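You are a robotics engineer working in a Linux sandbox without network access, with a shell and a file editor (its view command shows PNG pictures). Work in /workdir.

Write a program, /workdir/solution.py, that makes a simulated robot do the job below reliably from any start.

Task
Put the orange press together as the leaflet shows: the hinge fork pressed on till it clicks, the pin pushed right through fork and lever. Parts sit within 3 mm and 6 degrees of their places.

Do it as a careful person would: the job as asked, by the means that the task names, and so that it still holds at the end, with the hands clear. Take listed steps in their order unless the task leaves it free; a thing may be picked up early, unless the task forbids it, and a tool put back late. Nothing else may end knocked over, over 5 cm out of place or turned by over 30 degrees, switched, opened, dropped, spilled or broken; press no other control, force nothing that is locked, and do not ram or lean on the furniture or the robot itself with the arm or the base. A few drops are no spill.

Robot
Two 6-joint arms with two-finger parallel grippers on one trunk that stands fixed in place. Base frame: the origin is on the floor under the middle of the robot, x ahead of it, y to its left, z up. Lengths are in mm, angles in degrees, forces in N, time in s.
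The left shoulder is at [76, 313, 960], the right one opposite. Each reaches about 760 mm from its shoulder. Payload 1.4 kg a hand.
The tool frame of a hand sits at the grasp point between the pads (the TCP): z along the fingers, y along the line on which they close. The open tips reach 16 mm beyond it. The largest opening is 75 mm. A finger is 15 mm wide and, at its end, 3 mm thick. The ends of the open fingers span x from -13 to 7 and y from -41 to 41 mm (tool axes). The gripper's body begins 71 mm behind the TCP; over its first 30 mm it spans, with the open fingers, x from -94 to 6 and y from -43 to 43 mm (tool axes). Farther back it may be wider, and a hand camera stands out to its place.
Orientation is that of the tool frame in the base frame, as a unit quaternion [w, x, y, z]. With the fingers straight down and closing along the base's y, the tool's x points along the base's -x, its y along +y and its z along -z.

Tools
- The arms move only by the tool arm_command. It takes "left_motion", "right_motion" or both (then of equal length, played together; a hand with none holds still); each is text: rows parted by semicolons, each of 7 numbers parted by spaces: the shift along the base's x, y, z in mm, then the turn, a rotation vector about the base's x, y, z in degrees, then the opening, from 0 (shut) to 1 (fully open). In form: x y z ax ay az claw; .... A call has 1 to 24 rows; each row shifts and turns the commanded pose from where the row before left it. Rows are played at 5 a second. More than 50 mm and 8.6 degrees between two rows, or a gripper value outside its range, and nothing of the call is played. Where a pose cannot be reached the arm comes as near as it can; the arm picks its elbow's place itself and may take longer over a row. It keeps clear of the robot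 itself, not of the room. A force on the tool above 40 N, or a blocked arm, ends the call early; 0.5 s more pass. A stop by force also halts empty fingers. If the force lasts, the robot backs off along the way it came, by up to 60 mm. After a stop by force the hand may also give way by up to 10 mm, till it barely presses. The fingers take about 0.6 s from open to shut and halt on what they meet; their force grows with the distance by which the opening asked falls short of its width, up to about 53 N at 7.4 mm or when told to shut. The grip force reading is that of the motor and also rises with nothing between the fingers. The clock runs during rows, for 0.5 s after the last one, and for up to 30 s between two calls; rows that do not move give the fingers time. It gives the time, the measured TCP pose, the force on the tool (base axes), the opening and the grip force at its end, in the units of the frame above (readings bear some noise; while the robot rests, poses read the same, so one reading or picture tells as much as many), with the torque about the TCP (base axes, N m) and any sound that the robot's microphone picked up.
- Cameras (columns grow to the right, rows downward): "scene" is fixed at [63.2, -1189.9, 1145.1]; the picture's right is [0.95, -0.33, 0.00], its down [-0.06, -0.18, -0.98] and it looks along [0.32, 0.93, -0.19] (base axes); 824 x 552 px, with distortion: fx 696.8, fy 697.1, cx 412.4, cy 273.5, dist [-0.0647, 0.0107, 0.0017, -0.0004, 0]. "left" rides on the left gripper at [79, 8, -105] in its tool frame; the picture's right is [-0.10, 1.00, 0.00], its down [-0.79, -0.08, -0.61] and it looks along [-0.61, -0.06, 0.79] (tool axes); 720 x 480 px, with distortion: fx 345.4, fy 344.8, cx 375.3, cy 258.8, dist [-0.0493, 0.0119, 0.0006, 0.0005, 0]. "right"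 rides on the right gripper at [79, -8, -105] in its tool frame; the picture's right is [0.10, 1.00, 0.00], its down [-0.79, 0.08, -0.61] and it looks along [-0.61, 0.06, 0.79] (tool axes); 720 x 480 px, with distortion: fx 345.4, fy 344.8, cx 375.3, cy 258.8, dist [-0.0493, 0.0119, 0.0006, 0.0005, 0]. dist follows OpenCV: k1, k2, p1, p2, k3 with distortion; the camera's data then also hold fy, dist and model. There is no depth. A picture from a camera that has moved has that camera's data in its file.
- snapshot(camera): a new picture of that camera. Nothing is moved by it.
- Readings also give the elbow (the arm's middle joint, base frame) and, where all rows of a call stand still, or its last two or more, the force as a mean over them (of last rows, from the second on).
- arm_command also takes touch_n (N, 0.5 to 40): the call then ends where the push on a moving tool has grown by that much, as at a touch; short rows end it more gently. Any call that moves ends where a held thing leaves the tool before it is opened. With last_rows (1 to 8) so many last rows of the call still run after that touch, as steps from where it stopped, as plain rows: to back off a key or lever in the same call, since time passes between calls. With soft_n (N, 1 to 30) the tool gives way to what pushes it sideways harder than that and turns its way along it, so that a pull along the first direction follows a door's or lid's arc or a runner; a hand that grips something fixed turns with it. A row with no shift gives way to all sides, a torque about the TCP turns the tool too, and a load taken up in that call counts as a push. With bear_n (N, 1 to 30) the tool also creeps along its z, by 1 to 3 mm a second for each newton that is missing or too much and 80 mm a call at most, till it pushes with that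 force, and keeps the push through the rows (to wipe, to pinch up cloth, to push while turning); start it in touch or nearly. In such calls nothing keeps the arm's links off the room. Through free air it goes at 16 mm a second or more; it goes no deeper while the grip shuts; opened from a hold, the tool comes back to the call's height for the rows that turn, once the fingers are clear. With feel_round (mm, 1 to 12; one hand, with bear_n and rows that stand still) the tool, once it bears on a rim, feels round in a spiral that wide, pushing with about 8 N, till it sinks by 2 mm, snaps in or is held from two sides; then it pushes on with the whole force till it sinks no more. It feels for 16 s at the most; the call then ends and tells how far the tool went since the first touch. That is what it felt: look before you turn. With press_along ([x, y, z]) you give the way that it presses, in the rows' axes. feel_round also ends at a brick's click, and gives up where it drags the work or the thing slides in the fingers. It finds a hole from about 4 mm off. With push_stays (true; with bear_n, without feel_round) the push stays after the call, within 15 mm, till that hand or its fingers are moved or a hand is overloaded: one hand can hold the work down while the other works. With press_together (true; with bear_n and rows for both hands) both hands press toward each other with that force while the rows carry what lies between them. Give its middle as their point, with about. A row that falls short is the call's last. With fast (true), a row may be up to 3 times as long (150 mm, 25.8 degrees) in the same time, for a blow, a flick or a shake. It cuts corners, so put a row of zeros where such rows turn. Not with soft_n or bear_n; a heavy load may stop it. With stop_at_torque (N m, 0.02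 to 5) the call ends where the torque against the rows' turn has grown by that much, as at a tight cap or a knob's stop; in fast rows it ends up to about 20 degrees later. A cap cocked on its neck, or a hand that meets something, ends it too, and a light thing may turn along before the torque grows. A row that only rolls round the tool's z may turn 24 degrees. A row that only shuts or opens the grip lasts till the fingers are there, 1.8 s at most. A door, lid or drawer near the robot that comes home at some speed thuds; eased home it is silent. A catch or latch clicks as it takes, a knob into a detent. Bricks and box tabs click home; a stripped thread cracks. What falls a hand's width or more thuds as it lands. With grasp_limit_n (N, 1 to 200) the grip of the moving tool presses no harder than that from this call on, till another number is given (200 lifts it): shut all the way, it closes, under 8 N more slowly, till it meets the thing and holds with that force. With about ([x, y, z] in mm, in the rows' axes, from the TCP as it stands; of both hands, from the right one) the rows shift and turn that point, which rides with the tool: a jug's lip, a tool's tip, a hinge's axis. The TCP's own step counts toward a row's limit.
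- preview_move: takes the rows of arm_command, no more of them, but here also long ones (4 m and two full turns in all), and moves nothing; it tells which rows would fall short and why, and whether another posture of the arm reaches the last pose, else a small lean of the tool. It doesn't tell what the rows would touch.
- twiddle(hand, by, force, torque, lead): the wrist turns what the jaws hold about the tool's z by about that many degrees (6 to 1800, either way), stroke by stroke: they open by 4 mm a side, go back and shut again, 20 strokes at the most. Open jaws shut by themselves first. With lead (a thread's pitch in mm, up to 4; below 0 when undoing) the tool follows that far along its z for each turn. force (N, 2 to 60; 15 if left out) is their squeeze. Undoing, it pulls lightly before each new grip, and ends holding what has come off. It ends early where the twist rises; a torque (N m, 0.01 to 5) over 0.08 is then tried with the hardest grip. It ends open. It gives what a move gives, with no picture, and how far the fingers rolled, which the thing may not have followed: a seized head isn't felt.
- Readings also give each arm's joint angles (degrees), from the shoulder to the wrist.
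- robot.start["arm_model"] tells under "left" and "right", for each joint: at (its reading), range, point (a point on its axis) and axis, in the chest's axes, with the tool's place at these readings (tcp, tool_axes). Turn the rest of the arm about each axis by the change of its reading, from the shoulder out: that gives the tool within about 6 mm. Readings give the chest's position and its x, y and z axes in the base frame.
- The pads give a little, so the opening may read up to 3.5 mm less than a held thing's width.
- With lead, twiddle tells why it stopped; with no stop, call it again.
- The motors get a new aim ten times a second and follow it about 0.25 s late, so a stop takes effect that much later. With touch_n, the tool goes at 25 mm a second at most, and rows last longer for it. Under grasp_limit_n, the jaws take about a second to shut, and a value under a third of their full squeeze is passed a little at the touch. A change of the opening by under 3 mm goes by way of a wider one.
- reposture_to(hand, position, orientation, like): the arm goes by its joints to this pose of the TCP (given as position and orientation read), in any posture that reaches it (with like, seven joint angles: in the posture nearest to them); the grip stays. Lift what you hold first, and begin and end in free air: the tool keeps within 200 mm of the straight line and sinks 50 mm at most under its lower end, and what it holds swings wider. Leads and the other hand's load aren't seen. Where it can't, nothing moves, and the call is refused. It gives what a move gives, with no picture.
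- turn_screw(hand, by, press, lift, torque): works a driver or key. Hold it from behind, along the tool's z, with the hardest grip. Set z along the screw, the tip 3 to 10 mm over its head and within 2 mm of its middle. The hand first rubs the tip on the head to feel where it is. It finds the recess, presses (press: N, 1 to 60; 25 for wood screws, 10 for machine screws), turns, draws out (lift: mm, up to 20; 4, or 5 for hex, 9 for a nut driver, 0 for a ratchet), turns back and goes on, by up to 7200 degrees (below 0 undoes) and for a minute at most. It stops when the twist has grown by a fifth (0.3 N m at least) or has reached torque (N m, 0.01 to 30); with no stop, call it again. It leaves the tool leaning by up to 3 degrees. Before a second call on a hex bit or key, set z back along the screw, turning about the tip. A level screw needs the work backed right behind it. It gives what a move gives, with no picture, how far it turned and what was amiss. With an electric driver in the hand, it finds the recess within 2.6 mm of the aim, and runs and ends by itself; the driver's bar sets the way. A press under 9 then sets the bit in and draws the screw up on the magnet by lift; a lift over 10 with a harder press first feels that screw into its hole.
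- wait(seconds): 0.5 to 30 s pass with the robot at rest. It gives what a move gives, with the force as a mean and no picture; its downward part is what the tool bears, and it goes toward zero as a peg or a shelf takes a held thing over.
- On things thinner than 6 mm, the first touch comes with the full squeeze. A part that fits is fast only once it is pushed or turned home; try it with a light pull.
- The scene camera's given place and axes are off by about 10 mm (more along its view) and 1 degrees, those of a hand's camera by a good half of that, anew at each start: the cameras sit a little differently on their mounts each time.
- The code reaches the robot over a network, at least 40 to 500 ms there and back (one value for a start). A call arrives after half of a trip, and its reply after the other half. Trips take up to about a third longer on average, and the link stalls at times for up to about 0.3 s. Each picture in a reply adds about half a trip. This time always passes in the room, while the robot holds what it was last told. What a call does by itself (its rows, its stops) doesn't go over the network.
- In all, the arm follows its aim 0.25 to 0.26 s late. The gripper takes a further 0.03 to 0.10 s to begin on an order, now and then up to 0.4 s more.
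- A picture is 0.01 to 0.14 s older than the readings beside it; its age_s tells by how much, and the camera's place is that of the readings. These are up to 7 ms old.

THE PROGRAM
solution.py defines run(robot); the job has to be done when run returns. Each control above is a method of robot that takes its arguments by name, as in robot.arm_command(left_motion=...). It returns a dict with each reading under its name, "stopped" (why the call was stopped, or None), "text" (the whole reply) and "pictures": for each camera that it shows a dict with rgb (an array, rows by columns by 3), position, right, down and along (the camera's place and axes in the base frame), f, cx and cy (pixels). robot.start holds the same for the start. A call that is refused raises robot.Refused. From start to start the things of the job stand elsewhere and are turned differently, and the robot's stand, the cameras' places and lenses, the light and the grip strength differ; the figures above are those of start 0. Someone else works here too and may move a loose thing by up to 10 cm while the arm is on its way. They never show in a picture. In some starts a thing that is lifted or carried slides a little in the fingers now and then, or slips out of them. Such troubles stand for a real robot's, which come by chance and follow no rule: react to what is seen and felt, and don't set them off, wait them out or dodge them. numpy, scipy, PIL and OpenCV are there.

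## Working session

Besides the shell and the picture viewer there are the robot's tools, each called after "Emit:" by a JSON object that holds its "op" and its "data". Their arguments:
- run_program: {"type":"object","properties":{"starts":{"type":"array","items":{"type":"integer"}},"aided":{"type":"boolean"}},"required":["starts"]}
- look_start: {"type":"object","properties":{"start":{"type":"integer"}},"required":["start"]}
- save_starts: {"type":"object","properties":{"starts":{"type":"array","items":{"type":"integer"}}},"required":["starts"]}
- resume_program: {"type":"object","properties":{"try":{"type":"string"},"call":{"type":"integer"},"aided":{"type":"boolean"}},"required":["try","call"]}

Start 0 reads:
time_s: 0.0
left_position: [243.3, 487.9, 967.4]
left_orientation: [-0.001, -0.001, 1.0, 0.007]
left_wrist_force: [-0.2, -0.6, -0.9]
left_ft_torque: [0.03, -0.03, -0.02]
left_gripper_width: 74.8
left_grip_force: 0.0
left_joint angles: [-39.3, 4.6, 0.0, 102.6, 72.3, 90.7, -39.1]
left_elbow: [91.9, 326.8, 1221.4]
right_position: [277.3, -438.3, 1002.6]
right_orientation: [-0.001, 0.0, 1.0, -0.007]
right_wrist_force: [0.5, 0.2, -0.4]
right_ft_torque: [-0.02, -0.02, -0.01]
right_gripper_width: 75.0
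right_grip_force: 0.2
right_joint angles: [-27.4, 5.0, 0.0, 94.3, 80.5, 90.7, -27.5]
right_elbow: [97.0, -323.6, 1223.6]
chest position: [-0.1, 0.1, 959.9]
chest axes: [[1.0, -0.0004, 0.0], [0.0004, 1.0, 0.0], [0.0, 0.0, 1.0]]
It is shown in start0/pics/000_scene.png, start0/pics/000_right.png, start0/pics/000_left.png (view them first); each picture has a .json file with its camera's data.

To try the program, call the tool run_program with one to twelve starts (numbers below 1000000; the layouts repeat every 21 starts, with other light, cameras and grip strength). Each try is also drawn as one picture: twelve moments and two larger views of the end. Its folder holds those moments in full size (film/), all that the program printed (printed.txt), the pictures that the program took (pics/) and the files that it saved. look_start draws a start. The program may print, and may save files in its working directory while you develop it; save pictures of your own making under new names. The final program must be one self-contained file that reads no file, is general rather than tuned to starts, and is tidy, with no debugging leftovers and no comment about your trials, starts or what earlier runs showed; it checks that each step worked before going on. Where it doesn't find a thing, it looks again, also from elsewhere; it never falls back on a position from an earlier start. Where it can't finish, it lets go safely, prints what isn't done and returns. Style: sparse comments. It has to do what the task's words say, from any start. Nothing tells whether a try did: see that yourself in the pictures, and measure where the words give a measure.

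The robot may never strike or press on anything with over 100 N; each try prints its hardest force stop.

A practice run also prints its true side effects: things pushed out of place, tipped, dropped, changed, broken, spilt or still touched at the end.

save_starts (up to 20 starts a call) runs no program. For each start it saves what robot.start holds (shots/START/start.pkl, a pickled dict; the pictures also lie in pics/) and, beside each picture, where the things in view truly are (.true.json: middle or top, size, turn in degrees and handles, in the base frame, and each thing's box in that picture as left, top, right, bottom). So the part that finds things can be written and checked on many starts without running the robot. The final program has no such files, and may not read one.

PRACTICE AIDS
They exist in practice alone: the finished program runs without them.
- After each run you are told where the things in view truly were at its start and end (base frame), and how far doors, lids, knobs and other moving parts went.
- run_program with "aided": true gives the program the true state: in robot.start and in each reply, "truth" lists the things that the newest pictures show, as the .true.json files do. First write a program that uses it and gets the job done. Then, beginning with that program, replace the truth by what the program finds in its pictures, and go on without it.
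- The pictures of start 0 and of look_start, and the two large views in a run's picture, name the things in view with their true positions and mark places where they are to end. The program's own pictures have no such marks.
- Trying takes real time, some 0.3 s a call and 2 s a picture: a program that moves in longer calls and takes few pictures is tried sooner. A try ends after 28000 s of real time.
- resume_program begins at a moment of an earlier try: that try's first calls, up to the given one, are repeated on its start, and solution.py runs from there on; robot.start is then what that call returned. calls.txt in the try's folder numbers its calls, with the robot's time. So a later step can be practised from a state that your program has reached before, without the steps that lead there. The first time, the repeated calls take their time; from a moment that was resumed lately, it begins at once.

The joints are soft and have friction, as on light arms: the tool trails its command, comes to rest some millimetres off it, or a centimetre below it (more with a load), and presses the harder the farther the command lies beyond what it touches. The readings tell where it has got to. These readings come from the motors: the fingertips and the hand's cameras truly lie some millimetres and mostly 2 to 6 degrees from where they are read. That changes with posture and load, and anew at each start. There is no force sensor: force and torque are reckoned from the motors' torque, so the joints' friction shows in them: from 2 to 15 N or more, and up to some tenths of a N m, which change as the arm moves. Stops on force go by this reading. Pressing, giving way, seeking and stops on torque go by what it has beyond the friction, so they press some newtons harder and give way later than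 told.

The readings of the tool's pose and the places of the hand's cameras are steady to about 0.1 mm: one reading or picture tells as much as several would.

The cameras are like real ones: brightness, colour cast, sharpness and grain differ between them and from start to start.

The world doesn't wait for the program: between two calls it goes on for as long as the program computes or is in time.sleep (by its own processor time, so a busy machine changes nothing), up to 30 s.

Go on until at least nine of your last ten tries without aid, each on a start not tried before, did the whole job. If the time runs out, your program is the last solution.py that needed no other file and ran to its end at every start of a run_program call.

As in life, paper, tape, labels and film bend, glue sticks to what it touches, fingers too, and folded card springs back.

```bash
cd /workdir; ls -laR . | head -50; cat start0/pics/*.json; nproc; free -g; python3 -c "import cv2, scipy, numpy; print(cv2.__version__, scipy.__version__, numpy.__version__)"; pip list 2>/dev/null
```

```text
.:
total 16
drwxr-xr-x  4 agent agent 4096 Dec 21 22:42 .
drwxr-xr-x 22 root  root  4096 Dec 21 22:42 ..
drwxr-xr-x  2 agent agent 4096 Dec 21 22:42 pics
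drwxr-xr-x  3 agent agent 4096 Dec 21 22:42 start0

./pics:
total 8
drwxr-xr-x 2 agent agent 4096 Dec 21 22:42 .
drwxr-xr-x 4 agent agent 4096 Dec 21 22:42 ..

./start0:
total 12
drwxr-xr-x 3 agent agent 4096 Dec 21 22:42 .
drwxr-xr-x 4 agent agent 4096 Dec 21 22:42 ..
drwxr-xr-x 2 agent agent 4096 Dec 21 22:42 pics

./start0/pics:
total 1404
drwxr-xr-x 2 agent agent   4096 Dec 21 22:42 .
drwxr-xr-x 3 agent agent   4096 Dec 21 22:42 ..
-rw-r--r-- 1 agent agent    274 Jan  1  1970 000_left.json
-rw-r--r-- 1 agent agent 432121 Jan  1  1970 000_left.png
-rw-r--r-- 1 agent agent    275 Jan  1  1970 000_right.json
-rw-r--r-- 1 agent agent 410467 Jan  1  1970 000_right.png
-rw-r--r-- 1 agent agent    275 Jan  1  1970 000_scene.json
-rw-r--r-- 1 agent agent 568760 Jan  1  1970 000_scene.png
{"position": [163.9, 494.0, 1073.2], "right": [0.0965, 0.9953, 0.0117], "down": [0.7881, -0.0836, 0.6099], "along": [0.608, -0.0496, -0.7924], "f": 345.4, "cx": 375.3, "cy": 258.8, "fy": 344.8, "dist": [-0.0493, 0.0119, 0.0006, 0.0005, 0], "model": "radial", "age_s": 0.047}{"position": [198.3, -444.6, 1107.1], "right": [-0.0981, 0.9951, -0.0153], "down": [0.7877, 0.087, 0.6099], "along": [0.6082, 0.0478, -0.7924], "f": 345.4, "cx": 375.3, "cy": 258.8, "fy": 344.8, "dist": [-0.0493, 0.0119, 0.0006, 0.0005, 0], "model": "radial", "age_s": 0.047}{"position": [63.2, -1189.9, 1145.1], "right": [0.9451, -0.3268, 0.0], "down": [-0.0634, -0.1833, -0.981], "along": [0.3206, 0.9271, -0.1939], "f": 696.8, "cx": 412.4, "cy": 273.5, "fy": 697.1, "dist": [-0.0647, 0.0107, 0.0017, -0.0004, 0], "model": "radial", "age_s": 0.034}2
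               total        used        free      shared  buff/cache   available
Mem:               3           0           3           0           0           3
Swap:              0           0           0
4.12.0 1.16.1 2.3.5
```

View /workdir/start0/pics/000_scene.png

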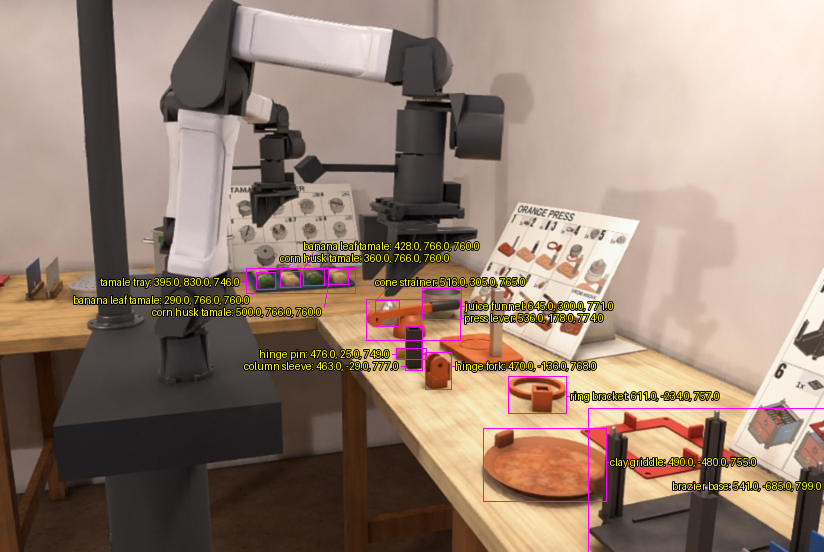

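View /workdir/start0/pics/000_right.png

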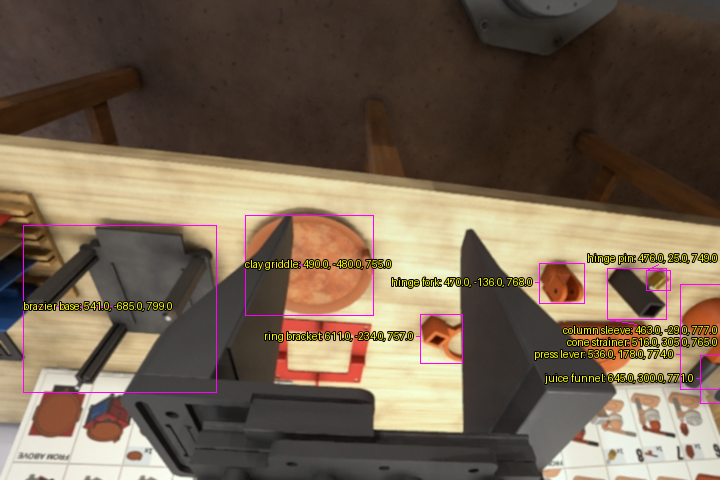

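View /workdir/start0/pics/000_left.png

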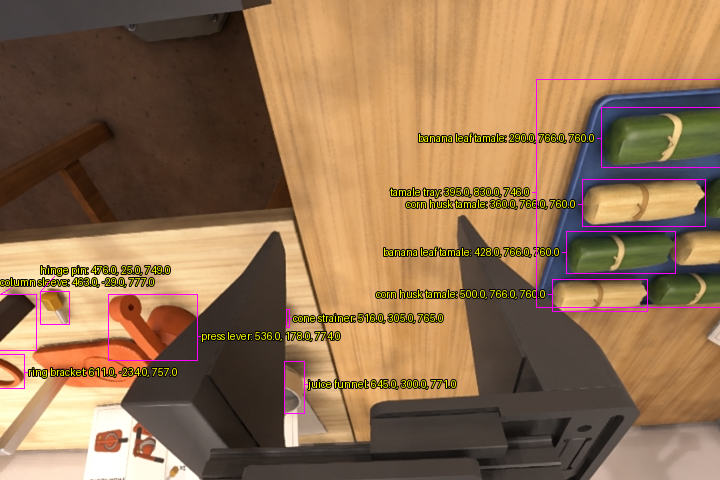

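Emit:
{"op": "save_starts", "data": {"starts": [0,1,2,3,4,5,6,7,8,9,10,11,12,13,14,15,16,17,18,19]}}

```text
shots/0: start.pkl, pics/000_scene.true.json, pics/000_right.true.json, pics/000_left.true.json
shots/1: start.pkl, pics/000_scene.true.json, pics/000_right.true.json, pics/000_left.true.json
shots/2: start.pkl, pics/000_scene.true.json, pics/000_right.true.json, pics/000_left.true.json
shots/3: start.pkl, pics/000_scene.true.json, pics/000_right.true.json, pics/000_left.true.json
shots/4: start.pkl, pics/000_scene.true.json, pics/000_right.true.json, pics/000_left.true.json
shots/5: start.pkl, pics/000_scene.true.json, pics/000_right.true.json, pics/000_left.true.json
shots/6: start.pkl, pics/000_scene.true.json, pics/000_right.true.json, pics/000_left.true.json
shots/7: start.pkl, pics/000_scene.true.json, pics/000_right.true.json, pics/000_left.true.json
shots/8: start.pkl, pics/000_scene.true.json, pics/000_right.true.json, pics/000_left.true.json
shots/9: start.pkl, pics/000_scene.true.json, pics/000_right.true.json, pics/000_left.true.json
shots/10: start.pkl, pics/000_scene.true.json, pics/000_right.true.json, pics/000_left.true.json
shots/11: start.pkl, pics/000_scene.true.json, pics/000_right.true.json, pics/000_left.true.json
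shots/12: start.pkl, pics/000_scene.true.json, pics/000_right.true.json, pics/000_left.true.json
shots/13: start.pkl, pics/000_scene.true.json, pics/000_right.true.json, pics/000_left.true.json
shots/14: start.pkl, pics/000_scene.true.json, pics/000_right.true.json, pics/000_left.true.json
shots/15: start.pkl, pics/000_scene.true.json, pics/000_right.true.json, pics/000_left.true.json
shots/16: start.pkl, pics/000_scene.true.json, pics/000_right.true.json, pics/000_left.true.json
shots/17: start.pkl, pics/000_scene.true.json, pics/000_right.true.json, pics/000_left.true.json
shots/18: start.pkl, pics/000_scene.true.json, pics/000_right.true.json, pics/000_left.true.json
shots/19: start.pkl, pics/000_scene.true.json, pics/000_right.true.json, pics/000_left.true.json
```

```bash
cd /workdir; ls -R shots/0; cat shots/0/pics/000_scene.true.json; echo; python3 -c "
import pickle, pprint
d=pickle.load(open('shots/0/start.pkl','rb'))
for k,v in d.items():
    if k=='pictures':
        for c,p in v.items():
            print(c,{a:(b if a!='rgb' else b.shape) for a,b in p.items()})
    else: print(k, ':', v)
"
```

```text
shots/0:
pics
start.pkl

shots/0/pics:
000_left.json
000_left.png
000_left.true.json
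000_right.json
000_right.png
000_right.true.json
000_scene.json
000_scene.png
000_scene.true.json
{"time_s": 0.0, "things": [{"name": "column sleeve", "centre": [463.0, -29.0, 777.0], "size": [27.0, 27.0, 74.0], "yaw": 88.0, "tilt": 0, "foot_top_z": [740.0, 814.0], "box": [405, 326, 422, 370]}, {"name": "ring bracket", "centre": [611.0, -234.0, 757.0], "size": [142.0, 95.0, 34.0], "yaw": -114.0, "tilt": 0, "foot_top_z": [740.0, 774.0], "box": [508, 376, 566, 413]}, {"name": "juice funnel", "centre": [645.0, 300.0, 771.0], "size": [92.0, 94.0, 62.0], "yaw": -90.0, "tilt": 0, "foot_top_z": [740.0, 802.0], "box": [422, 288, 461, 319]}, {"name": "cone strainer", "centre": [516.0, 305.0, 765.0], "size": [85.0, 86.0, 50.0], "yaw": -76.0, "tilt": 0, "foot_top_z": [740.0, 790.0], "box": [375, 300, 399, 326]}, {"name": "press lever", "centre": [536.0, 178.0, 774.0], "size": [216.0, 70.0, 69.0], "yaw": -174.0, "tilt": 0, "foot_top_z": [740.0, 809.0], "box": [366, 299, 460, 340]}, {"name": "hinge pin", "centre": [476.0, 25.0, 749.0], "size": [21.0, 58.0, 18.0], "yaw": -105.0, "tilt": 0, "foot_top_z": [740.0, 758.0], "box": [396, 348, 426, 359]}, {"name": "hinge fork", "centre": [470.0, -136.0, 768.0], "size": [36.0, 30.0, 55.0], "yaw": 4.0, "tilt": 0, "foot_top_z": [740.0, 795.0], "box": [425, 352, 451, 389]}, {"name": "clay griddle", "centre": [490.0, -480.0, 755.0], "size": [166.0, 163.0, 30.0], "yaw": -70.0, "tilt": 0, "foot_top_z": [740.0, 770.0], "box": [483, 428, 606, 501]}, {"name": "banana leaf tamale", "centre": [290.0, 766.0, 760.0], "size": [41.0, 32.0, 104.0], "yaw": 2.0, "tilt": 90, "foot_top_z": [744.0, 776.0], "box": [256, 272, 275, 289]}, {"name": "corn husk tamale", "centre": [360.0, 766.0, 760.0], "size": [41.0, 31.0, 104.0], "yaw": 1.0, "tilt": 90, "foot_top_z":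 [744.0, 775.0], "box": [280, 271, 300, 287]}, {"name": "banana leaf tamale", "centre": [428.0, 766.0, 760.0], "size": [41.0, 32.0, 104.0], "yaw": 2.0, "tilt": 90, "foot_top_z": [744.0, 776.0], "box": [303, 269, 324, 285]}, {"name": "corn husk tamale", "centre": [500.0, 766.0, 760.0], "size": [41.0, 31.0, 104.0], "yaw": -1.0, "tilt": 90, "foot_top_z": [744.0, 775.0], "box": [328, 268, 348, 284]}, {"name": "brazier base", "centre": [541.0, -685.0, 799.0], "size": [156.0, 183.0, 119.0], "yaw": -90.0, "tilt": 0, "foot_top_z": [740.0, 859.0], "box": [588, 408, 828, 559]}, {"name": "tamale tray", "centre": [395.0, 830.0, 746.0], "size": [285.0, 272.0, 12.0], "yaw": 0.0, "tilt": 0, "foot_top_z": [740.0, 752.0], "box": [246, 268, 355, 293]}]}
stopped : None
text : time_s: 0.0
left_position: [243.3, 487.9, 967.4]
left_orientation: [-0.001, -0.001, 1.0, 0.007]
left_wrist_force: [-0.2, -0.6, -0.9]
left_ft_torque: [0.03, -0.03, -0.02]
left_gripper_width: 74.8
left_grip_force: 0.0
left_joint angles: [-39.3, 4.6, 0.0, 102.6, 72.3, 90.7, -39.1]
left_elbow: [91.9, 326.8, 1221.4]
right_position: [277.3, -438.3, 1002.6]
right_orientation: [-0.001, 0.0, 1.0, -0.007]
right_wrist_force: [0.5, 0.2, -0.4]
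right_ft_torque: [-0.02, -0.02, -0.01]
right_gripper_width: 75.0
right_grip_force: 0.2
right_joint angles: [-27.4, 5.0, 0.0, 94.3, 80.5, 90.7, -27.5]
right_elbow: [97.0, -323.6, 1223.6]
chest position: [-0.1, 0.1, 959.9]
chest axes: [[1.0, -0.0004, 0.0], [0.0004, 1.0, 0.0], [0.0, 0.0, 1.0]]
time_s : 0.0
left_position : [243.3, 487.9, 967.4]
left_orientation : [-0.001, -0.001, 1.0, 0.007]
left_wrist_force : [-0.2, -0.6, -0.9]
left_ft_torque : [0.03, -0.03, -0.02]
left_gripper_width : 74.8
left_grip_force : 0.0
left_joint angles : [-39.3, 4.6, 0.0, 102.6, 72.3, 90.7, -39.1]
left_elbow : [91.9, 326.8, 1221.4]
right_position : [277.3, -438.3, 1002.6]
right_orientation : [-0.001, 0.0, 1.0, -0.007]
right_wrist_force : [0.5, 0.2, -0.4]
right_ft_torque : [-0.02, -0.02, -0.01]
right_gripper_width : 75.0
right_grip_force : 0.2
right_joint angles : [-27.4, 5.0, 0.0, 94.3, 80.5, 90.7, -27.5]
right_elbow : [97.0, -323.6, 1223.6]
chest position : [-0.1, 0.1, 959.9]
chest axes : [[1.0, -0.0004, 0.0], [0.0004, 1.0, 0.0], [0.0, 0.0, 1.0]]
scene {'position': array([   63.2, -1189.9,  1145.1]), 'right': array([ 0.9451, -0.3268,  0.    ]), 'down': array([-0.0634, -0.1833, -0.981 ]), 'along': array([ 0.3206,  0.9271, -0.1939]), 'f': 696.8, 'cx': 412.4, 'cy': 273.5, 'fy': 697.1, 'dist': array([-0.0647,  0.0107,  0.0017, -0.0004,  0.    ]), 'model': 'radial', 'age_s': 0.034, 'rgb': (552, 824, 3)}
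right {'position': array([ 198.3, -444.6, 1107.1]), 'right': array([-0.0981,  0.9951, -0.0153]), 'down': array([0.7877, 0.087 , 0.6099]), 'along': array([ 0.6082,  0.0478, -0.7924]), 'f': 345.4, 'cx': 375.3, 'cy': 258.8, 'fy': 344.8, 'dist': array([-0.0493,  0.0119,  0.0006,  0.0005,  0.    ]), 'model': 'radial', 'age_s': 0.047, 'rgb': (480, 720, 3)}
left {'position': array([ 163.9,  494. , 1073.2]), 'right': array([0.0965, 0.9953, 0.0117]), 'down': array([ 0.7881, -0.0836,  0.6099]), 'along': array([ 0.608 , -0.0496, -0.7924]), 'f': 345.4, 'cx': 375.3, 'cy': 258.8, 'fy': 344.8, 'dist': array([-0.0493,  0.0119,  0.0006,  0.0005,  0.    ]), 'model': 'radial', 'age_s': 0.047, 'rgb': (480, 720, 3)}
arm_model : {'left': {'at': [-39.25, 4.65, 0.0, 102.63, 72.31, 90.71, -39.15], 'range': [[-148.0, 173.0], [-88.0, 118.0], [0.0, 0.0], [2.0, 175.0], [-88.0, 88.0], [2.0, 178.0], [-118.0, 118.0]], 'point': [[60.0, 300.0, -40.9], [75.5, 312.6, 0.0], [75.5, 312.6, 0.0], [92.1, 326.2, 263.1], [287.0, 485.5, 247.6], [318.0, 510.8, 173.9], [287.3, 486.3, 138.4]], 'axis': [[0.0, 0.0, -1.0], [-0.6327, 0.7744, 0.0], [0.0, 0.0, 0.0], [-0.6327, 0.7744, 0.0], [-0.6327, 0.7744, 0.0], [0.7743, 0.6327, 0.0072], [0.0023, -0.0141, 0.9999]], 'slides': [False, False, False, False, False, False, False], 'tcp': [243.0, 488.1, 7.5], 'tool_axes': [[-1.0, -0.0019, 0.0023], [-0.0018, 0.9999, 0.0141], [-0.0023, 0.0141, -0.9999]]}, 'right': {'at': [-27.45, 5.0, 0.0, 94.29, 80.45, 90.72, -27.51], 'range': [[-148.0, 173.0], [-88.0, 118.0], [0.0, 0.0], [2.0, 175.0], [-88.0, 88.0], [2.0, 178.0], [-118.0, 118.0]], 'point': [[60.0, -300.0, -40.9], [77.8, -309.2, 0.0], [77.8, -309.2, 0.0], [98.2, -319.8, 263.0], [321.3, -435.7, 282.7], [356.7, -454.1, 208.9], [321.6, -436.4, 173.4]], 'axis': [[0.0, 0.0, 1.0], [0.4609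, 0.8874, 0.0], [0.0, 0.0, 0.0], [0.4609, 0.8874, 0.0], [0.4609, 0.8874, 0.0], [-0.8874, 0.4609, -0.0046], [-0.0018, -0.0133, -0.9999]], 'slides': [False, False, False, False, False, False, False], 'tcp': [277.3, -438.1, 42.5], 'tool_axes': [[-1.0, -0.001, 0.0018], [-0.001, 0.9999, -0.0133], [-0.0018, -0.0133, -0.9999]]}}
```

Emit:
{"op": "save_starts", "data": {"starts": [20]}}

```text
shots/20: start.pkl, pics/000_scene.true.json, pics/000_right.true.json, pics/000_left.true.json
```

```bash
cd /workdir; python3 -c "
import json,pickle
for s in range(21):
    T={}
    for c in ['scene','left','right']:
        for t in json.load(open(f'shots/{s}/pics/000_{c}.true.json'))['things']:
            T[t['name']]=t
    d=pickle.load(open(f'shots/{s}/start.pkl','rb'))
    print(s, d['left_position'], d['right_position'], d['pictures']['scene']['position'], d['chest position'])
    for n in ['column sleeve','ring bracket','juice funnel','cone strainer','press lever','hinge pin','hinge fork']:
        t=T.get(n)
        if t: print('   ',n,t['centre'],t['size'],t['yaw'],t['tilt'],t['foot_top_z'])
        else: print('   ',n,None)
    print('    other', [n for n in T if n not in ['column sleeve','ring bracket','juice funnel','cone strainer','press lever','hinge pin','hinge fork']])
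" | cut -c1-200 | head -80
python3 -c "
from PIL import Image
ims=[Image.open(f'/workdir/shots/{s}/pics/000_scene.png') for s in range(21)]
for k in range(0,21,6):
    W=Image.new('RGB',(824*2,552*3))
    for i,im in enumerate(ims[k:k+6]):
        W.paste(im,((i%2)*824,(i//2)*552))
    W.save(f'/tmp/scenes{k}.png')
"
```

```text
0 [243.3, 487.9, 967.4] [277.3, -438.3, 1002.6] [   63.2 -1189.9  1145.1] [-0.1, 0.1, 959.9]
    column sleeve [463.0, -29.0, 777.0] [27.0, 27.0, 74.0] 88.0 0 [740.0, 814.0]
    ring bracket [611.0, -234.0, 757.0] [142.0, 95.0, 34.0] -114.0 0 [740.0, 774.0]
    juice funnel [645.0, 300.0, 771.0] [92.0, 94.0, 62.0] -90.0 0 [740.0, 802.0]
    cone strainer [516.0, 305.0, 765.0] [85.0, 86.0, 50.0] -76.0 0 [740.0, 790.0]
    press lever [536.0, 178.0, 774.0] [216.0, 70.0, 69.0] -174.0 0 [740.0, 809.0]
    hinge pin [476.0, 25.0, 749.0] [21.0, 58.0, 18.0] -105.0 0 [740.0, 758.0]
    hinge fork [470.0, -136.0, 768.0] [36.0, 30.0, 55.0] 4.0 0 [740.0, 795.0]
    other ['clay griddle', 'banana leaf tamale', 'corn husk tamale', 'brazier base', 'tamale tray']
1 [316.8, 108.1, 968.0] [300.6, -144.7, 967.8] [  84.9  870.6 1191. ] [0.1, -0.0, 960.1]
    column sleeve [254.0, -203.0, 777.0] [27.0, 27.0, 74.0] 14.0 0 [740.0, 814.0]
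    ring bracket [468.0, -287.0, 757.0] [142.0, 95.0, 34.0] -135.0 0 [740.0, 774.0]
    juice funnel [622.0, 306.0, 771.0] [92.0, 94.0, 62.0] 6.0 0 [740.0, 802.0]
    cone strainer [316.0, 342.0, 765.0] [85.0, 86.0, 50.0] -29.0 0 [740.0, 790.0]
    press lever [388.0, 176.0, 774.0] [216.0, 70.0, 69.0] 162.0 0 [740.0, 809.0]
    hinge pin [279.0, -75.0, 749.0] [21.0, 58.0, 18.0] 5.0 0 [740.0, 758.0]
    hinge fork [265.0, -349.0, 768.0] [36.0, 30.0, 55.0] 167.0 0 [740.0, 795.0]
    other ['orange press base', 'orange press leaflet', 'clay griddle']
2 [259.5, 466.1, 965.9] [265.3, -461.3, 965.4] [ 253.4 -892.  1110.5] [0.1, -0.1, 960.2]
    column sleeve [468.0, -69.0, 777.0] [27.0, 27.0, 74.0] 153.0 0 [740.0, 814.0]
    ring bracket [584.0, -239.0, 757.0] [142.0, 95.0, 34.0] 166.0 0 [740.0, 774.0]
    juice funnel [690.0, 259.0, 771.0] [92.0, 94.0, 62.0] 174.0 0 [740.0, 802.0]
    cone strainer [477.0, 318.0, 765.0] [85.0, 86.0, 50.0] -19.0 0 [740.0, 790.0]
    press lever [447.0, 126.0, 774.0] [216.0, 70.0, 69.0] 179.0 0 [740.0, 809.0]
    hinge pin [433.0, -142.0, 749.0] [21.0, 58.0, 18.0] 18.0 0 [740.0, 758.0]
    hinge fork [420.0, -221.0, 768.0] [36.0, 30.0, 55.0] 73.0 0 [740.0, 795.0]
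    other ['clay griddle', 'banana leaf tamale', 'corn husk tamale', 'tamale tray', 'brazier base', 'pot frame']
3 [307.6, 128.6, 967.8] [326.1, -221.7, 995.5] [ 141.   881.1 1081.9] [-0.1, -0.0, 959.8]
    column sleeve [259.0, -310.0, 777.0] [27.0, 27.0, 74.0] -25.0 0 [740.0, 814.0]
    ring bracket [516.0, -273.0, 757.0] [142.0, 95.0, 34.0] 62.0 0 [740.0, 774.0]
    juice funnel [511.0, 321.0, 771.0] [92.0, 94.0, 62.0] 84.0 0 [740.0, 802.0]
    cone strainer [303.0, 331.0, 765.0] [85.0, 86.0, 50.0] 103.0 0 [740.0, 790.0]
    press lever [362.0, 117.0, 774.0] [216.0, 70.0, 69.0] -177.0 0 [740.0, 809.0]
    hinge pin [299.0, -136.0, 749.0] [21.0, 58.0, 18.0] -93.0 0 [740.0, 758.0]
    hinge fork [336.0, -272.0, 768.0] [36.0, 30.0, 55.0] -142.0 0 [740.0, 795.0]
    other ['orange press base', 'clay griddle', 'orange press leaflet', 'pot frame']
4 [249.0, 477.4, 1004.4] [274.2, -449.7, 998.9] [-499.8  816.9 1289.9] [0.0, -0.0, 960.1]
    column sleeve [344.0, -228.0, 777.0] [27.0, 27.0, 74.0] -133.0 0 [740.0, 814.0]
    ring bracket [717.0, -207.0, 757.0] [142.0, 95.0, 34.0] -47.0 0 [740.0, 774.0]
    juice funnel [573.0, 373.0, 771.0] [92.0, 94.0, 62.0] 165.0 0 [740.0, 802.0]
    cone strainer [438.0, 373.0, 765.0] [85.0, 86.0, 50.0] -95.0 0 [740.0, 790.0]
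    press lever [470.0, 235.0, 774.0] [216.0, 70.0, 69.0] 178.0 0 [740.0, 809.0]
    hinge pin [443.0, -114.0, 749.0] [21.0, 58.0, 18.0] 174.0 0 [740.0, 758.0]
    hinge fork [446.0, -249.0, 768.0] [36.0, 30.0, 55.0] 67.0 0 [740.0, 795.0]
    other ['clay griddle', 'brazier base', 'banana leaf tamale', 'corn husk tamale', 'pot frame']
5 [348.5, 183.5, 967.8] [264.2, -463.4, 966.5] [  72.8  856.1 1081. ] [-0.0, -0.1, 959.8]
    column sleeve [380.0, -131.0, 777.0] [27.0, 27.0, 74.0] -165.0 0 [740.0, 814.0]
    ring bracket [593.0, -295.0, 757.0] [142.0, 95.0, 34.0] 114.0 0 [740.0, 774.0]
    juice funnel [665.0, 327.0, 771.0] [92.0, 94.0, 62.0] -37.0 0 [740.0, 802.0]
    cone strainer [414.0, 269.0, 765.0] [85.0, 86.0, 50.0] -69.0 0 [740.0, 790.0]
    press lever [508.0, 154.0, 774.0] [216.0, 70.0, 69.0] -179.0 0 [740.0, 809.0]
    hinge pin [435.0, -95.0, 749.0] [21.0, 58.0, 18.0] 174.0 0 [740.0, 758.0]
    hinge fork [421.0, -284.0, 768.0] [36.0, 30.0, 55.0] -178.0 0 [740.0, 795.0]
    other ['clay griddle', 'orange press base', 'brazier base', 'pot frame']
6 [249.5, 476.5, 1008.3] [271.1, -446.7, 964.5] [ 251.2  897.7 1237.1] [-0.0, 0.1, 960.1]
    column sleeve [488.0, -87.0, 777.0] [27.0, 27.0, 74.0] -110.0 0 [740.0, 814.0]
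    ring bracket [591.0, -251.0, 757.0] [142.0, 95.0, 34.0] -76.0 0 [740.0, 774.0]
    juice funnel [645.0, 308.0, 771.0] [92.0, 94.0, 62.0] 102.0 0 [740.0, 802.0]
    cone strainer [465.0, 308.0, 765.0] [85.0, 86.0, 50.0] -115.0 0 [740.0, 790.0]
    press lever [511.0, 174.0, 774.0] [216.0, 70.0, 69.0] -166.0 0 [740.0, 809.0]
    hinge pin [458.0, 39.0, 749.0] [21.0, 58.0, 18.0] 109.0 0 [740.0, 758.0]
    hinge fork [405.0, -201.0, 768.0] [36.0, 30.0, 55.0] -81.0 0 [740.0, 795.0]
    other ['clay griddle', 'banana leaf tamale', 'corn husk tamale', 'brazier base']
7 [265.1, 456.6, 1006.7] [307.7, -134.4, 969.4] [ -53.7  805.9 1174.3] [0.0, 0.1, 960.0]
    column sleeve [357.0, -220.0, 777.0] [27.0, 27.0, 74.0] 67.0 0 [740.0, 814.0]
    ring bracket [485.0, -284.0, 757.0] [142.0, 95.0, 34.0] 26.0 0 [740.0, 774.0]
    juice funnel [614.0, 317.0, 771.0] [92.0, 94.0, 62.0] 163.0 0 [740.0, 802.0]
    cone strainer [459.0, 308.0, 765.0] [85.0, 86.0, 50.0] 71.0 0 [740.0, 790.0]
    press lever [477.0, 166.0, 774.0] [216.0, 70.0, 69.0] -172.0 0 [740.0, 809.0]
    hinge pin [395.0, -107.0, 749.0] [21.0, 58.0, 18.0] -173.0 0 [740.0, 758.0]
    hinge fork [359.0, -322.0, 768.0] [36.0, 30.0, 55.0] -41.0 0 [740.0, 795.0]
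    other ['orange press base', 'banana leaf tamale', 'corn husk tamale', 'clay griddle']
8 [254.0, 467.7, 1018.6] [267.6, -457.3, 988.0] [   -2.  -1631.3  1246.9] [0.2, -0.0, 960.0]
    column sleeve [584.0, -155.0, 777.0] [27.0, 27.0, 74.0] -58.0 0 [740.0, 814.0]
    ring bracket [452.0, -255.0, 757.0] [142.0, 95.0, 34.0] 77.0 0 [740.0, 774.0]
    juice funnel [577.0, 364.0, 771.0] [92.0, 94.0, 62.0] 52.0 0 [740.0, 802.0]
    cone strainer [364.0, 299.0, 765.0] [85.0, 86.0, 50.0] -98.0 0 [740.0, 790.0]
    press lever [450.0, 193.0, 774.0] [216.0, 70.0, 69.0] 1.0 0 [740.0, 809.0]
    hinge pin [354.0, -131.0, 749.0] [21.0, 58.0, 18.0] 158.0 0 [740.0, 758.0]
    hinge fork [320.0, -313.0, 768.0] [36.0, 30.0, 55.0] 105.0 0 [740.0, 795.0]
```

View /tmp/scenes0.png

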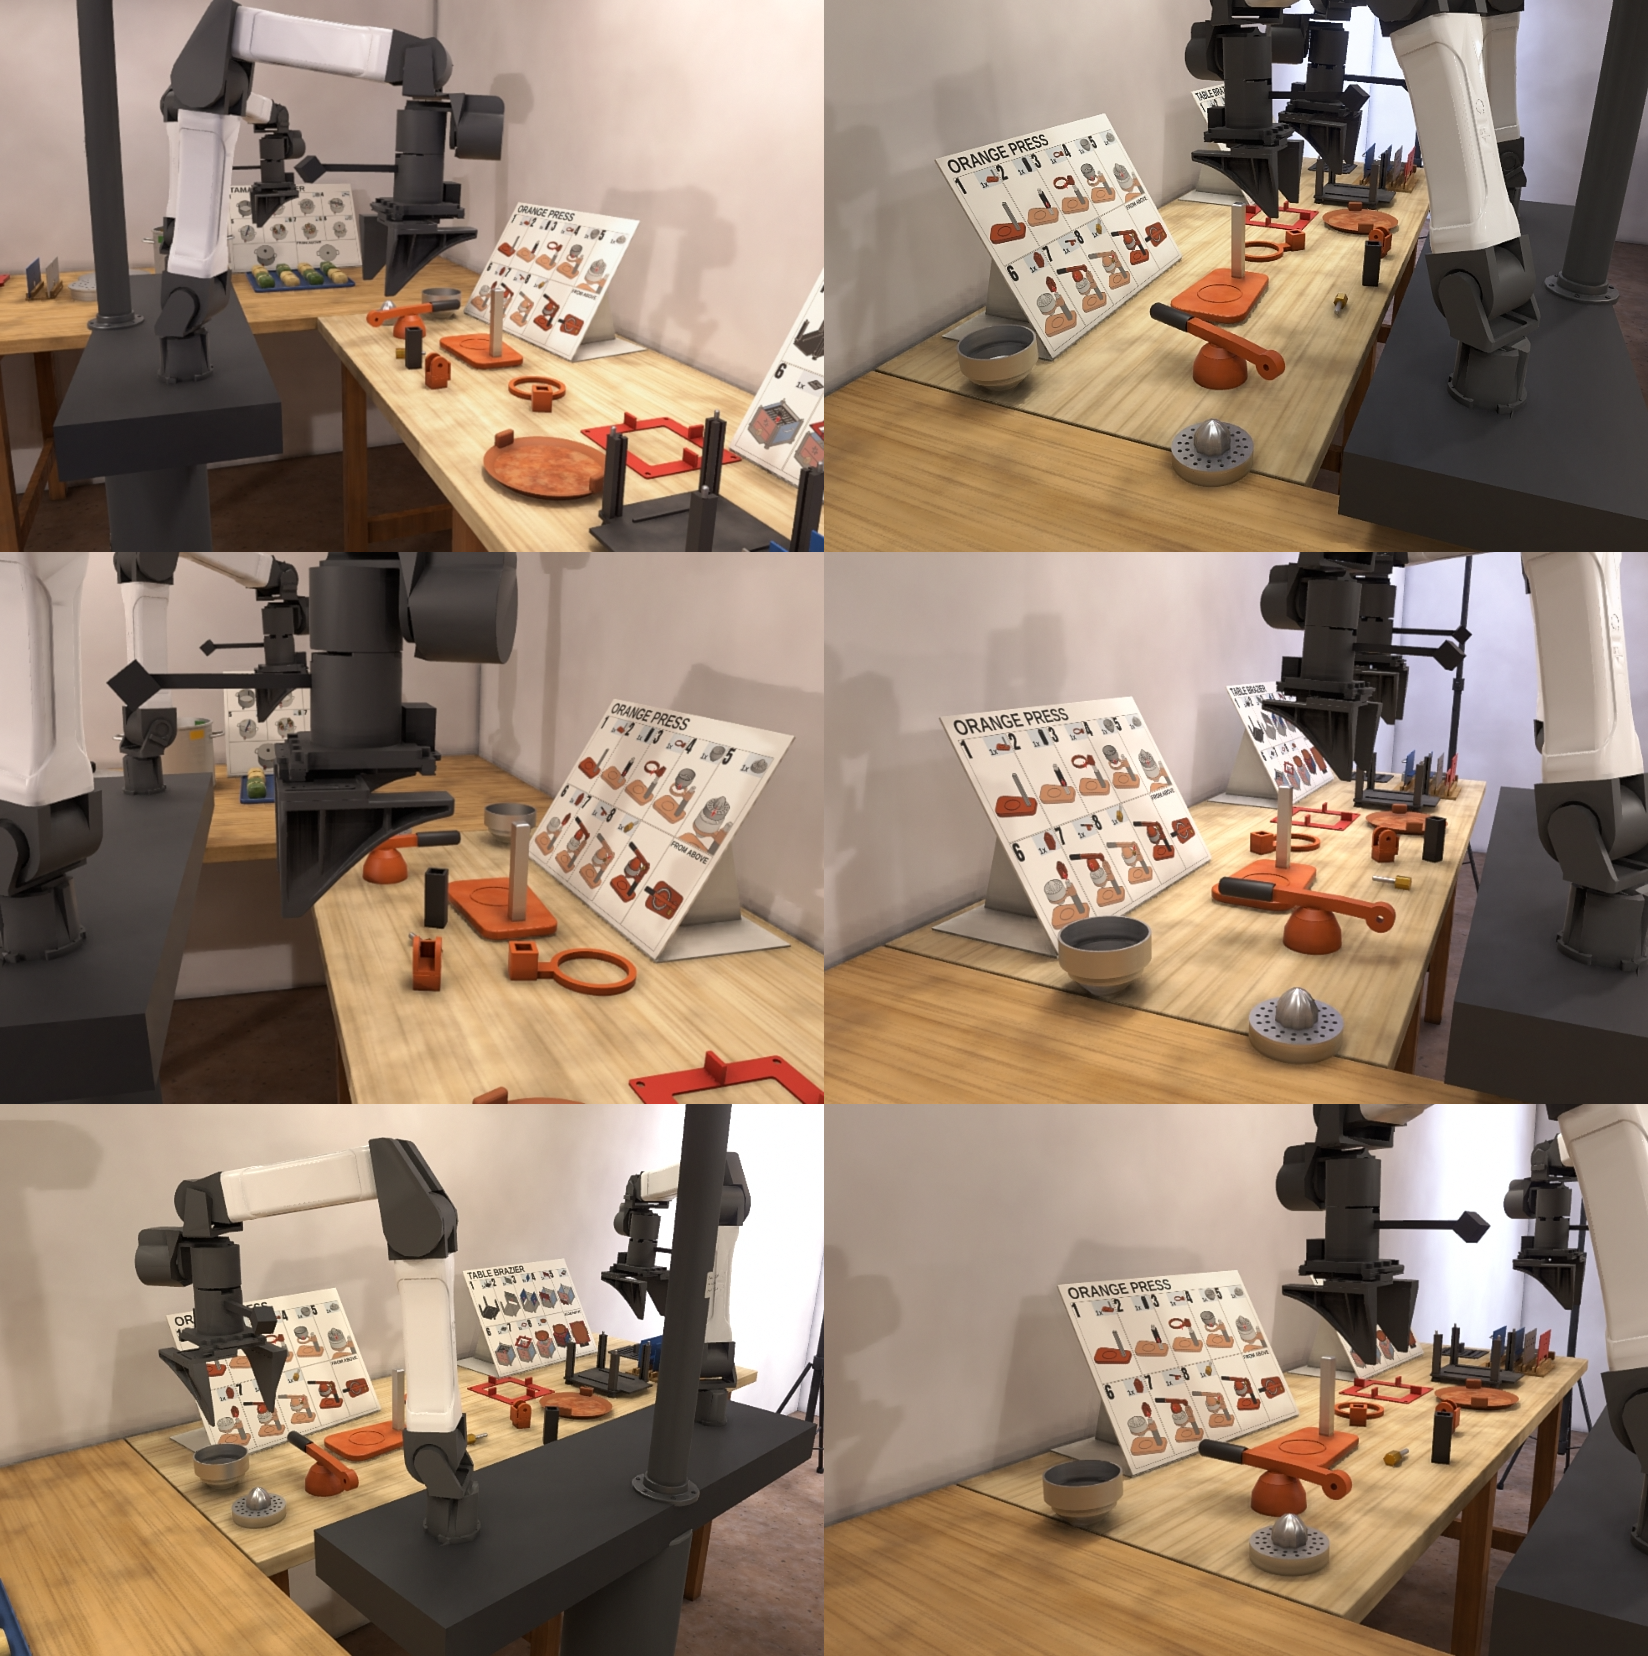

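```bash
cd /workdir; cat > /tmp/lay.py <<'E'
import json,pickle
import numpy as np
names=['orange press base','column sleeve','ring bracket','juice funnel','cone strainer','press lever','hinge pin','hinge fork','orange press leaflet','clay griddle','pot frame']
A={}
for s in range(21):
    T={}
    for c in ['scene','left','right']:
        for t in json.load(open(f'shots/{s}/pics/000_{c}.true.json'))['things']:
            T[t['name']]=t
    A[s]=T
for n in names:
    print(n, [A[s][n]['size'] for s in A if n in A[s]][:1])
    print('  '+'; '.join(f"{s}:{A[s][n]['centre'][0]:.0f},{A[s][n]['centre'][1]:.0f},{A[s][n]['yaw']:.0f}" for s in A if n in A[s]))
print(A[1]['orange press base'],A[1]['orange press leaflet'])
for s in range(21):
    d=pickle.load(open(f'shots/{s}/start.pkl','rb'))
    print(s, d['left_position'], d['right_position'], d['pictures']['scene']['position'], d['pictures']['left']['f'], d['pictures']['left']['rgb'].shape)
E
python3 /tmp/lay.py; python3 -c "import matplotlib; print(matplotlib.__version__)"; python3 -c "import mujoco"; which gcc g++
```

```text
orange press base [[185.0, 125.0, 145.0]]
  1:465,-48,-90; 3:465,-48,-90; 5:565,-48,-90; 7:565,2,-90; 10:515,2,-90; 11:615,2,-90; 12:565,52,-90; 14:437,-150,-135; 15:515,2,-90; 16:515,-98,-90; 17:465,52,-90
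column sleeve [[27.0, 27.0, 74.0]]
  0:463,-29,88; 1:254,-203,14; 2:468,-69,153; 3:259,-310,-25; 4:344,-228,-133; 5:380,-131,-165; 6:488,-87,-110; 7:357,-220,67; 8:584,-155,-58; 9:505,84,-102; 10:326,-303,94; 11:502,-140,-65; 12:398,-265,67; 13:445,104,-100; 14:412,-18,-108; 15:417,-333,85; 16:367,-386,-133; 17:308,155,171; 18:459,-175,-95; 19:454,-193,122; 20:512,-117,115
ring bracket [[142.0, 95.0, 34.0]]
  0:611,-234,-114; 1:468,-287,-135; 2:584,-239,166; 3:516,-273,62; 4:717,-207,-47; 5:593,-295,114; 6:591,-251,-76; 7:485,-284,26; 8:452,-255,77; 9:589,-276,5; 10:473,-195,106; 11:654,-225,-141; 12:575,-198,177; 13:705,-159,-1; 14:302,-324,173; 15:513,-212,169; 16:465,-328,-84; 17:474,-183,-109; 18:628,-349,-170; 19:562,-356,174; 20:540,-245,25
juice funnel [[92.0, 94.0, 62.0]]
  0:645,300,-90; 1:622,306,6; 2:690,259,174; 3:511,321,84; 4:573,373,165; 5:665,327,-37; 6:645,308,102; 7:614,317,163; 8:577,364,52; 9:696,291,-166; 10:546,271,-6; 11:617,313,-93; 12:566,333,163; 13:592,332,76; 14:654,-16,-50; 15:725,224,135; 16:532,242,-156; 17:514,343,8; 18:643,287,57; 19:740,111,-123; 20:738,292,-122
cone strainer [[85.0, 86.0, 50.0]]
  0:516,305,-76; 1:316,342,-29; 2:477,318,-19; 3:303,331,103; 4:438,373,-95; 5:414,269,-69; 6:465,308,-115; 7:459,308,71; 8:364,299,-98; 9:478,328,-73; 10:355,359,-18; 11:472,-5,12; 12:418,324,35; 13:448,359,-9; 14:598,232,7; 15:419,323,-122; 16:358,255,-107; 17:281,349,107; 18:443,258,-46; 19:459,236,13; 20:457,373,-141
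press lever [[216.0, 70.0, 69.0]]
  0:536,178,-174; 1:388,176,162; 2:447,126,179; 3:362,117,-177; 4:470,235,178; 5:508,154,-179; 6:511,174,-166; 7:477,166,-172; 8:450,193,1; 9:498,198,171; 10:468,160,-177; 11:507,187,-166; 12:449,204,-175; 13:507,208,-177; 14:470,51,131; 15:392,170,-177; 16:403,118,-179; 17:477,215,177; 18:469,119,175; 19:522,75,164; 20:530,203,32
hinge pin [[21.0, 58.0, 18.0]]
  0:476,25,-105; 1:279,-75,5; 2:433,-142,18; 3:299,-136,-93; 4:443,-114,174; 5:435,-95,174; 6:458,39,109; 7:395,-107,-173; 8:354,-131,158; 9:491,-84,169; 10:335,-11,-16; 11:433,-123,-98; 12:388,-13,-1; 13:433,-110,-39; 14:212,-170,-106; 15:380,-19,-166; 16:395,-85,47; 17:303,18,24; 18:473,-79,172; 19:371,-162,93; 20:462,-7,116
hinge fork [[36.0, 30.0, 55.0]]
  0:470,-136,4; 1:265,-349,167; 2:420,-221,73; 3:336,-272,-142; 4:446,-249,67; 5:421,-284,-178; 6:405,-201,-81; 7:359,-322,-41; 8:320,-313,105; 9:454,-233,94; 10:319,-205,37; 11:515,-284,70; 12:455,-174,-29; 13:491,-205,88; 14:334,-90,21; 15:342,-199,125; 16:359,-237,55; 17:323,-265,32; 18:440,-264,111; 19:463,-261,69; 20:412,-303,-36
orange press leaflet [[420.0, 193.0, 265.0]]
  1:699,26,-89; 3:694,75,-90; 14:617,-300,-135; 15:717,-77,-92; 16:721,-60,-94; 17:710,55,-90
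clay griddle [[166.0, 163.0, 30.0]]
  0:490,-480,-70; 1:340,-530,-70; 2:440,-530,-70; 3:340,-530,-70; 4:440,-430,-70; 5:440,-530,-70; 6:490,-480,-70; 7:440,-480,-70; 8:390,-480,-70; 9:490,-480,-70; 10:390,-480,-70; 11:490,-480,-70; 12:440,-430,-70; 13:440,-430,-70; 15:390,-480,-70; 17:340,-430,-70; 18:440,-530,-70; 19:440,-630,-70; 20:490,-480,-70
pot frame [[156.0, 156.0, 21.0]]
  2:625,-510,-90; 3:525,-510,-90; 4:625,-410,-90; 5:625,-510,-90; 8:575,-460,-90; 13:625,-410,-90; 17:525,-410,-90; 18:625,-510,-90
{'name': 'orange press base', 'centre': [465.0, -48.0, 812.0], 'size': [185.0, 125.0, 145.0], 'yaw': -90.0, 'tilt': 0, 'foot_top_z': [740.0, 885.0], 'box': [363, 203, 531, 345]} {'name': 'orange press leaflet', 'centre': [699.0, 26.0, 873.0], 'size': [420.0, 193.0, 265.0], 'yaw': -89.0, 'tilt': 0, 'foot_top_z': [740.0, 1005.0], 'box': [321, 315, 647, 526]}
0 [243.3, 487.9, 967.4] [277.3, -438.3, 1002.6] [   63.2 -1189.9  1145.1] 345.4 (480, 720, 3)
1 [316.8, 108.1, 968.0] [300.6, -144.7, 967.8] [  84.9  870.6 1191. ] 345.4 (480, 720, 3)
2 [259.5, 466.1, 965.9] [265.3, -461.3, 965.4] [ 253.4 -892.  1110.5] 345.4 (480, 720, 3)
3 [307.6, 128.6, 967.8] [326.1, -221.7, 995.5] [ 141.   881.1 1081.9] 345.4 (480, 720, 3)
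4 [249.0, 477.4, 1004.4] [274.2, -449.7, 998.9] [-499.8  816.9 1289.9] 345.4 (480, 720, 3)
5 [348.5, 183.5, 967.8] [264.2, -463.4, 966.5] [  72.8  856.1 1081. ] 345.4 (480, 720, 3)
6 [249.5, 476.5, 1008.3] [271.1, -446.7, 964.5] [ 251.2  897.7 1237.1] 345.4 (480, 720, 3)
7 [265.1, 456.6, 1006.7] [307.7, -134.4, 969.4] [ -53.7  805.9 1174.3] 345.4 (480, 720, 3)
8 [254.0, 467.7, 1018.6] [267.6, -457.3, 988.0] [   -2.  -1631.3  1246.9] 345.4 (480, 720, 3)
9 [240.6, 485.6, 1024.5] [280.8, -437.8, 968.5] [ 123.5  913.3 1075.1] 345.4 (480, 720, 3)
10 [268.2, 456.5, 1001.5] [304.2, -136.7, 998.2] [   7.3 -696.6 1254.5] 345.4 (480, 720, 3)
11 [307.2, 128.5, 1001.2] [266.9, -458.8, 966.6] [ 264.8  781.1 1213. ] 345.4 (480, 720, 3)
12 [252.4, 475.3, 966.2] [306.1, -131.3, 1014.7] [  89.9  904.8 1060.1] 345.4 (480, 720, 3)
13 [229.8, 499.1, 967.4] [286.3, -422.7, 964.7] [ 256.4 -213.8 1828.2] 345.4 (480, 720, 3)
14 [314.9, 111.2, 967.6] [296.3, -154.5, 1006.2] [ 493.3  807.7 1072.5] 345.4 (480, 720, 3)
15 [313.1, 115.4, 990.5] [310.1, -122.5, 967.6] [  51.7 -758.2 1150.8] 345.4 (480, 720, 3)
16 [322.3, 85.6, 968.5] [283.4, -177.0, 1005.3] [  77.1 -801.5 1251.6] 345.4 (480, 720, 3)
17 [324.5, 226.2, 994.3] [321.1, -86.0, 967.7] [   29.5 -1060.1  1296.4] 345.4 (480, 720, 3)
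18 [267.3, 456.0, 986.4] [256.5, -470.6, 966.8] [ -250.1 -1512.1  1229.3] 345.4 (480, 720, 3)
19 [282.9, 429.6, 1003.8] [235.1, -492.2, 1029.0] [ -131.4 -1172.9  1181.5] 345.4 (480, 720, 3)
20 [259.0, 471.9, 967.0] [266.5, -460.3, 993.5] [-162.4  646.7 1236.7] 345.4 (480, 720, 3)Traceback (most recent call last):
  File "<string>", line 1, in <module>
    import matplotlib; print(matplotlib.__version__)
    ^^^^^^^^^^^^^^^^^
ModuleNotFoundError: No module named 'matplotlib'
which: no gcc in (/usr/local/sbin:/usr/local/bin:/usr/sbin:/usr/bin:/sbin:/bin)
which: no g++ in (/usr/local/sbin:/usr/local/bin:/usr/sbin:/usr/bin:/sbin:/bin)
```

Emit:
{"op": "look_start", "data": {"start": 1}}

```text
time_s: 0.0
left_position: [316.8, 108.1, 968.0]
left_orientation: [0.002, 0.0, 1.0, 0.0]
left_wrist_force: [0.0, -0.6, 0.2]
left_ft_torque: [-0.03, 0.0, -0.03]
left_gripper_width: 75.0
left_grip_force: 0.0
left_joint angles: [32.6, 18.5, 0.0, 85.8, 75.6, 90.1, 32.6]
left_elbow: [146.1, 243.6, 1211.3]
right_position: [300.6, -144.7, 967.8]
right_orientation: [-0.002, 0.002, 1.0, 0.001]
right_wrist_force: [-0.3, -0.5, 0.2]
right_ft_torque: [0.02, -0.03, 0.02]
right_gripper_width: 74.8
right_grip_force: 0.0
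right_joint angles: [28.5, 11.6, 0.0, 94.7, 74.0, 89.8, 28.7]
right_elbow: [125.3, -267.2, 1219.2]
chest position: [0.1, -0.0, 960.1]
chest axes: [[1.0, -0.0004, 0.0], [0.0004, 1.0, 0.0], [0.0, 0.0, 1.0]]
pictures: runs/003_start1/pics/000_scene.png, runs/003_start1/pics/000_right.png, runs/003_start1/pics/000_left.png
```

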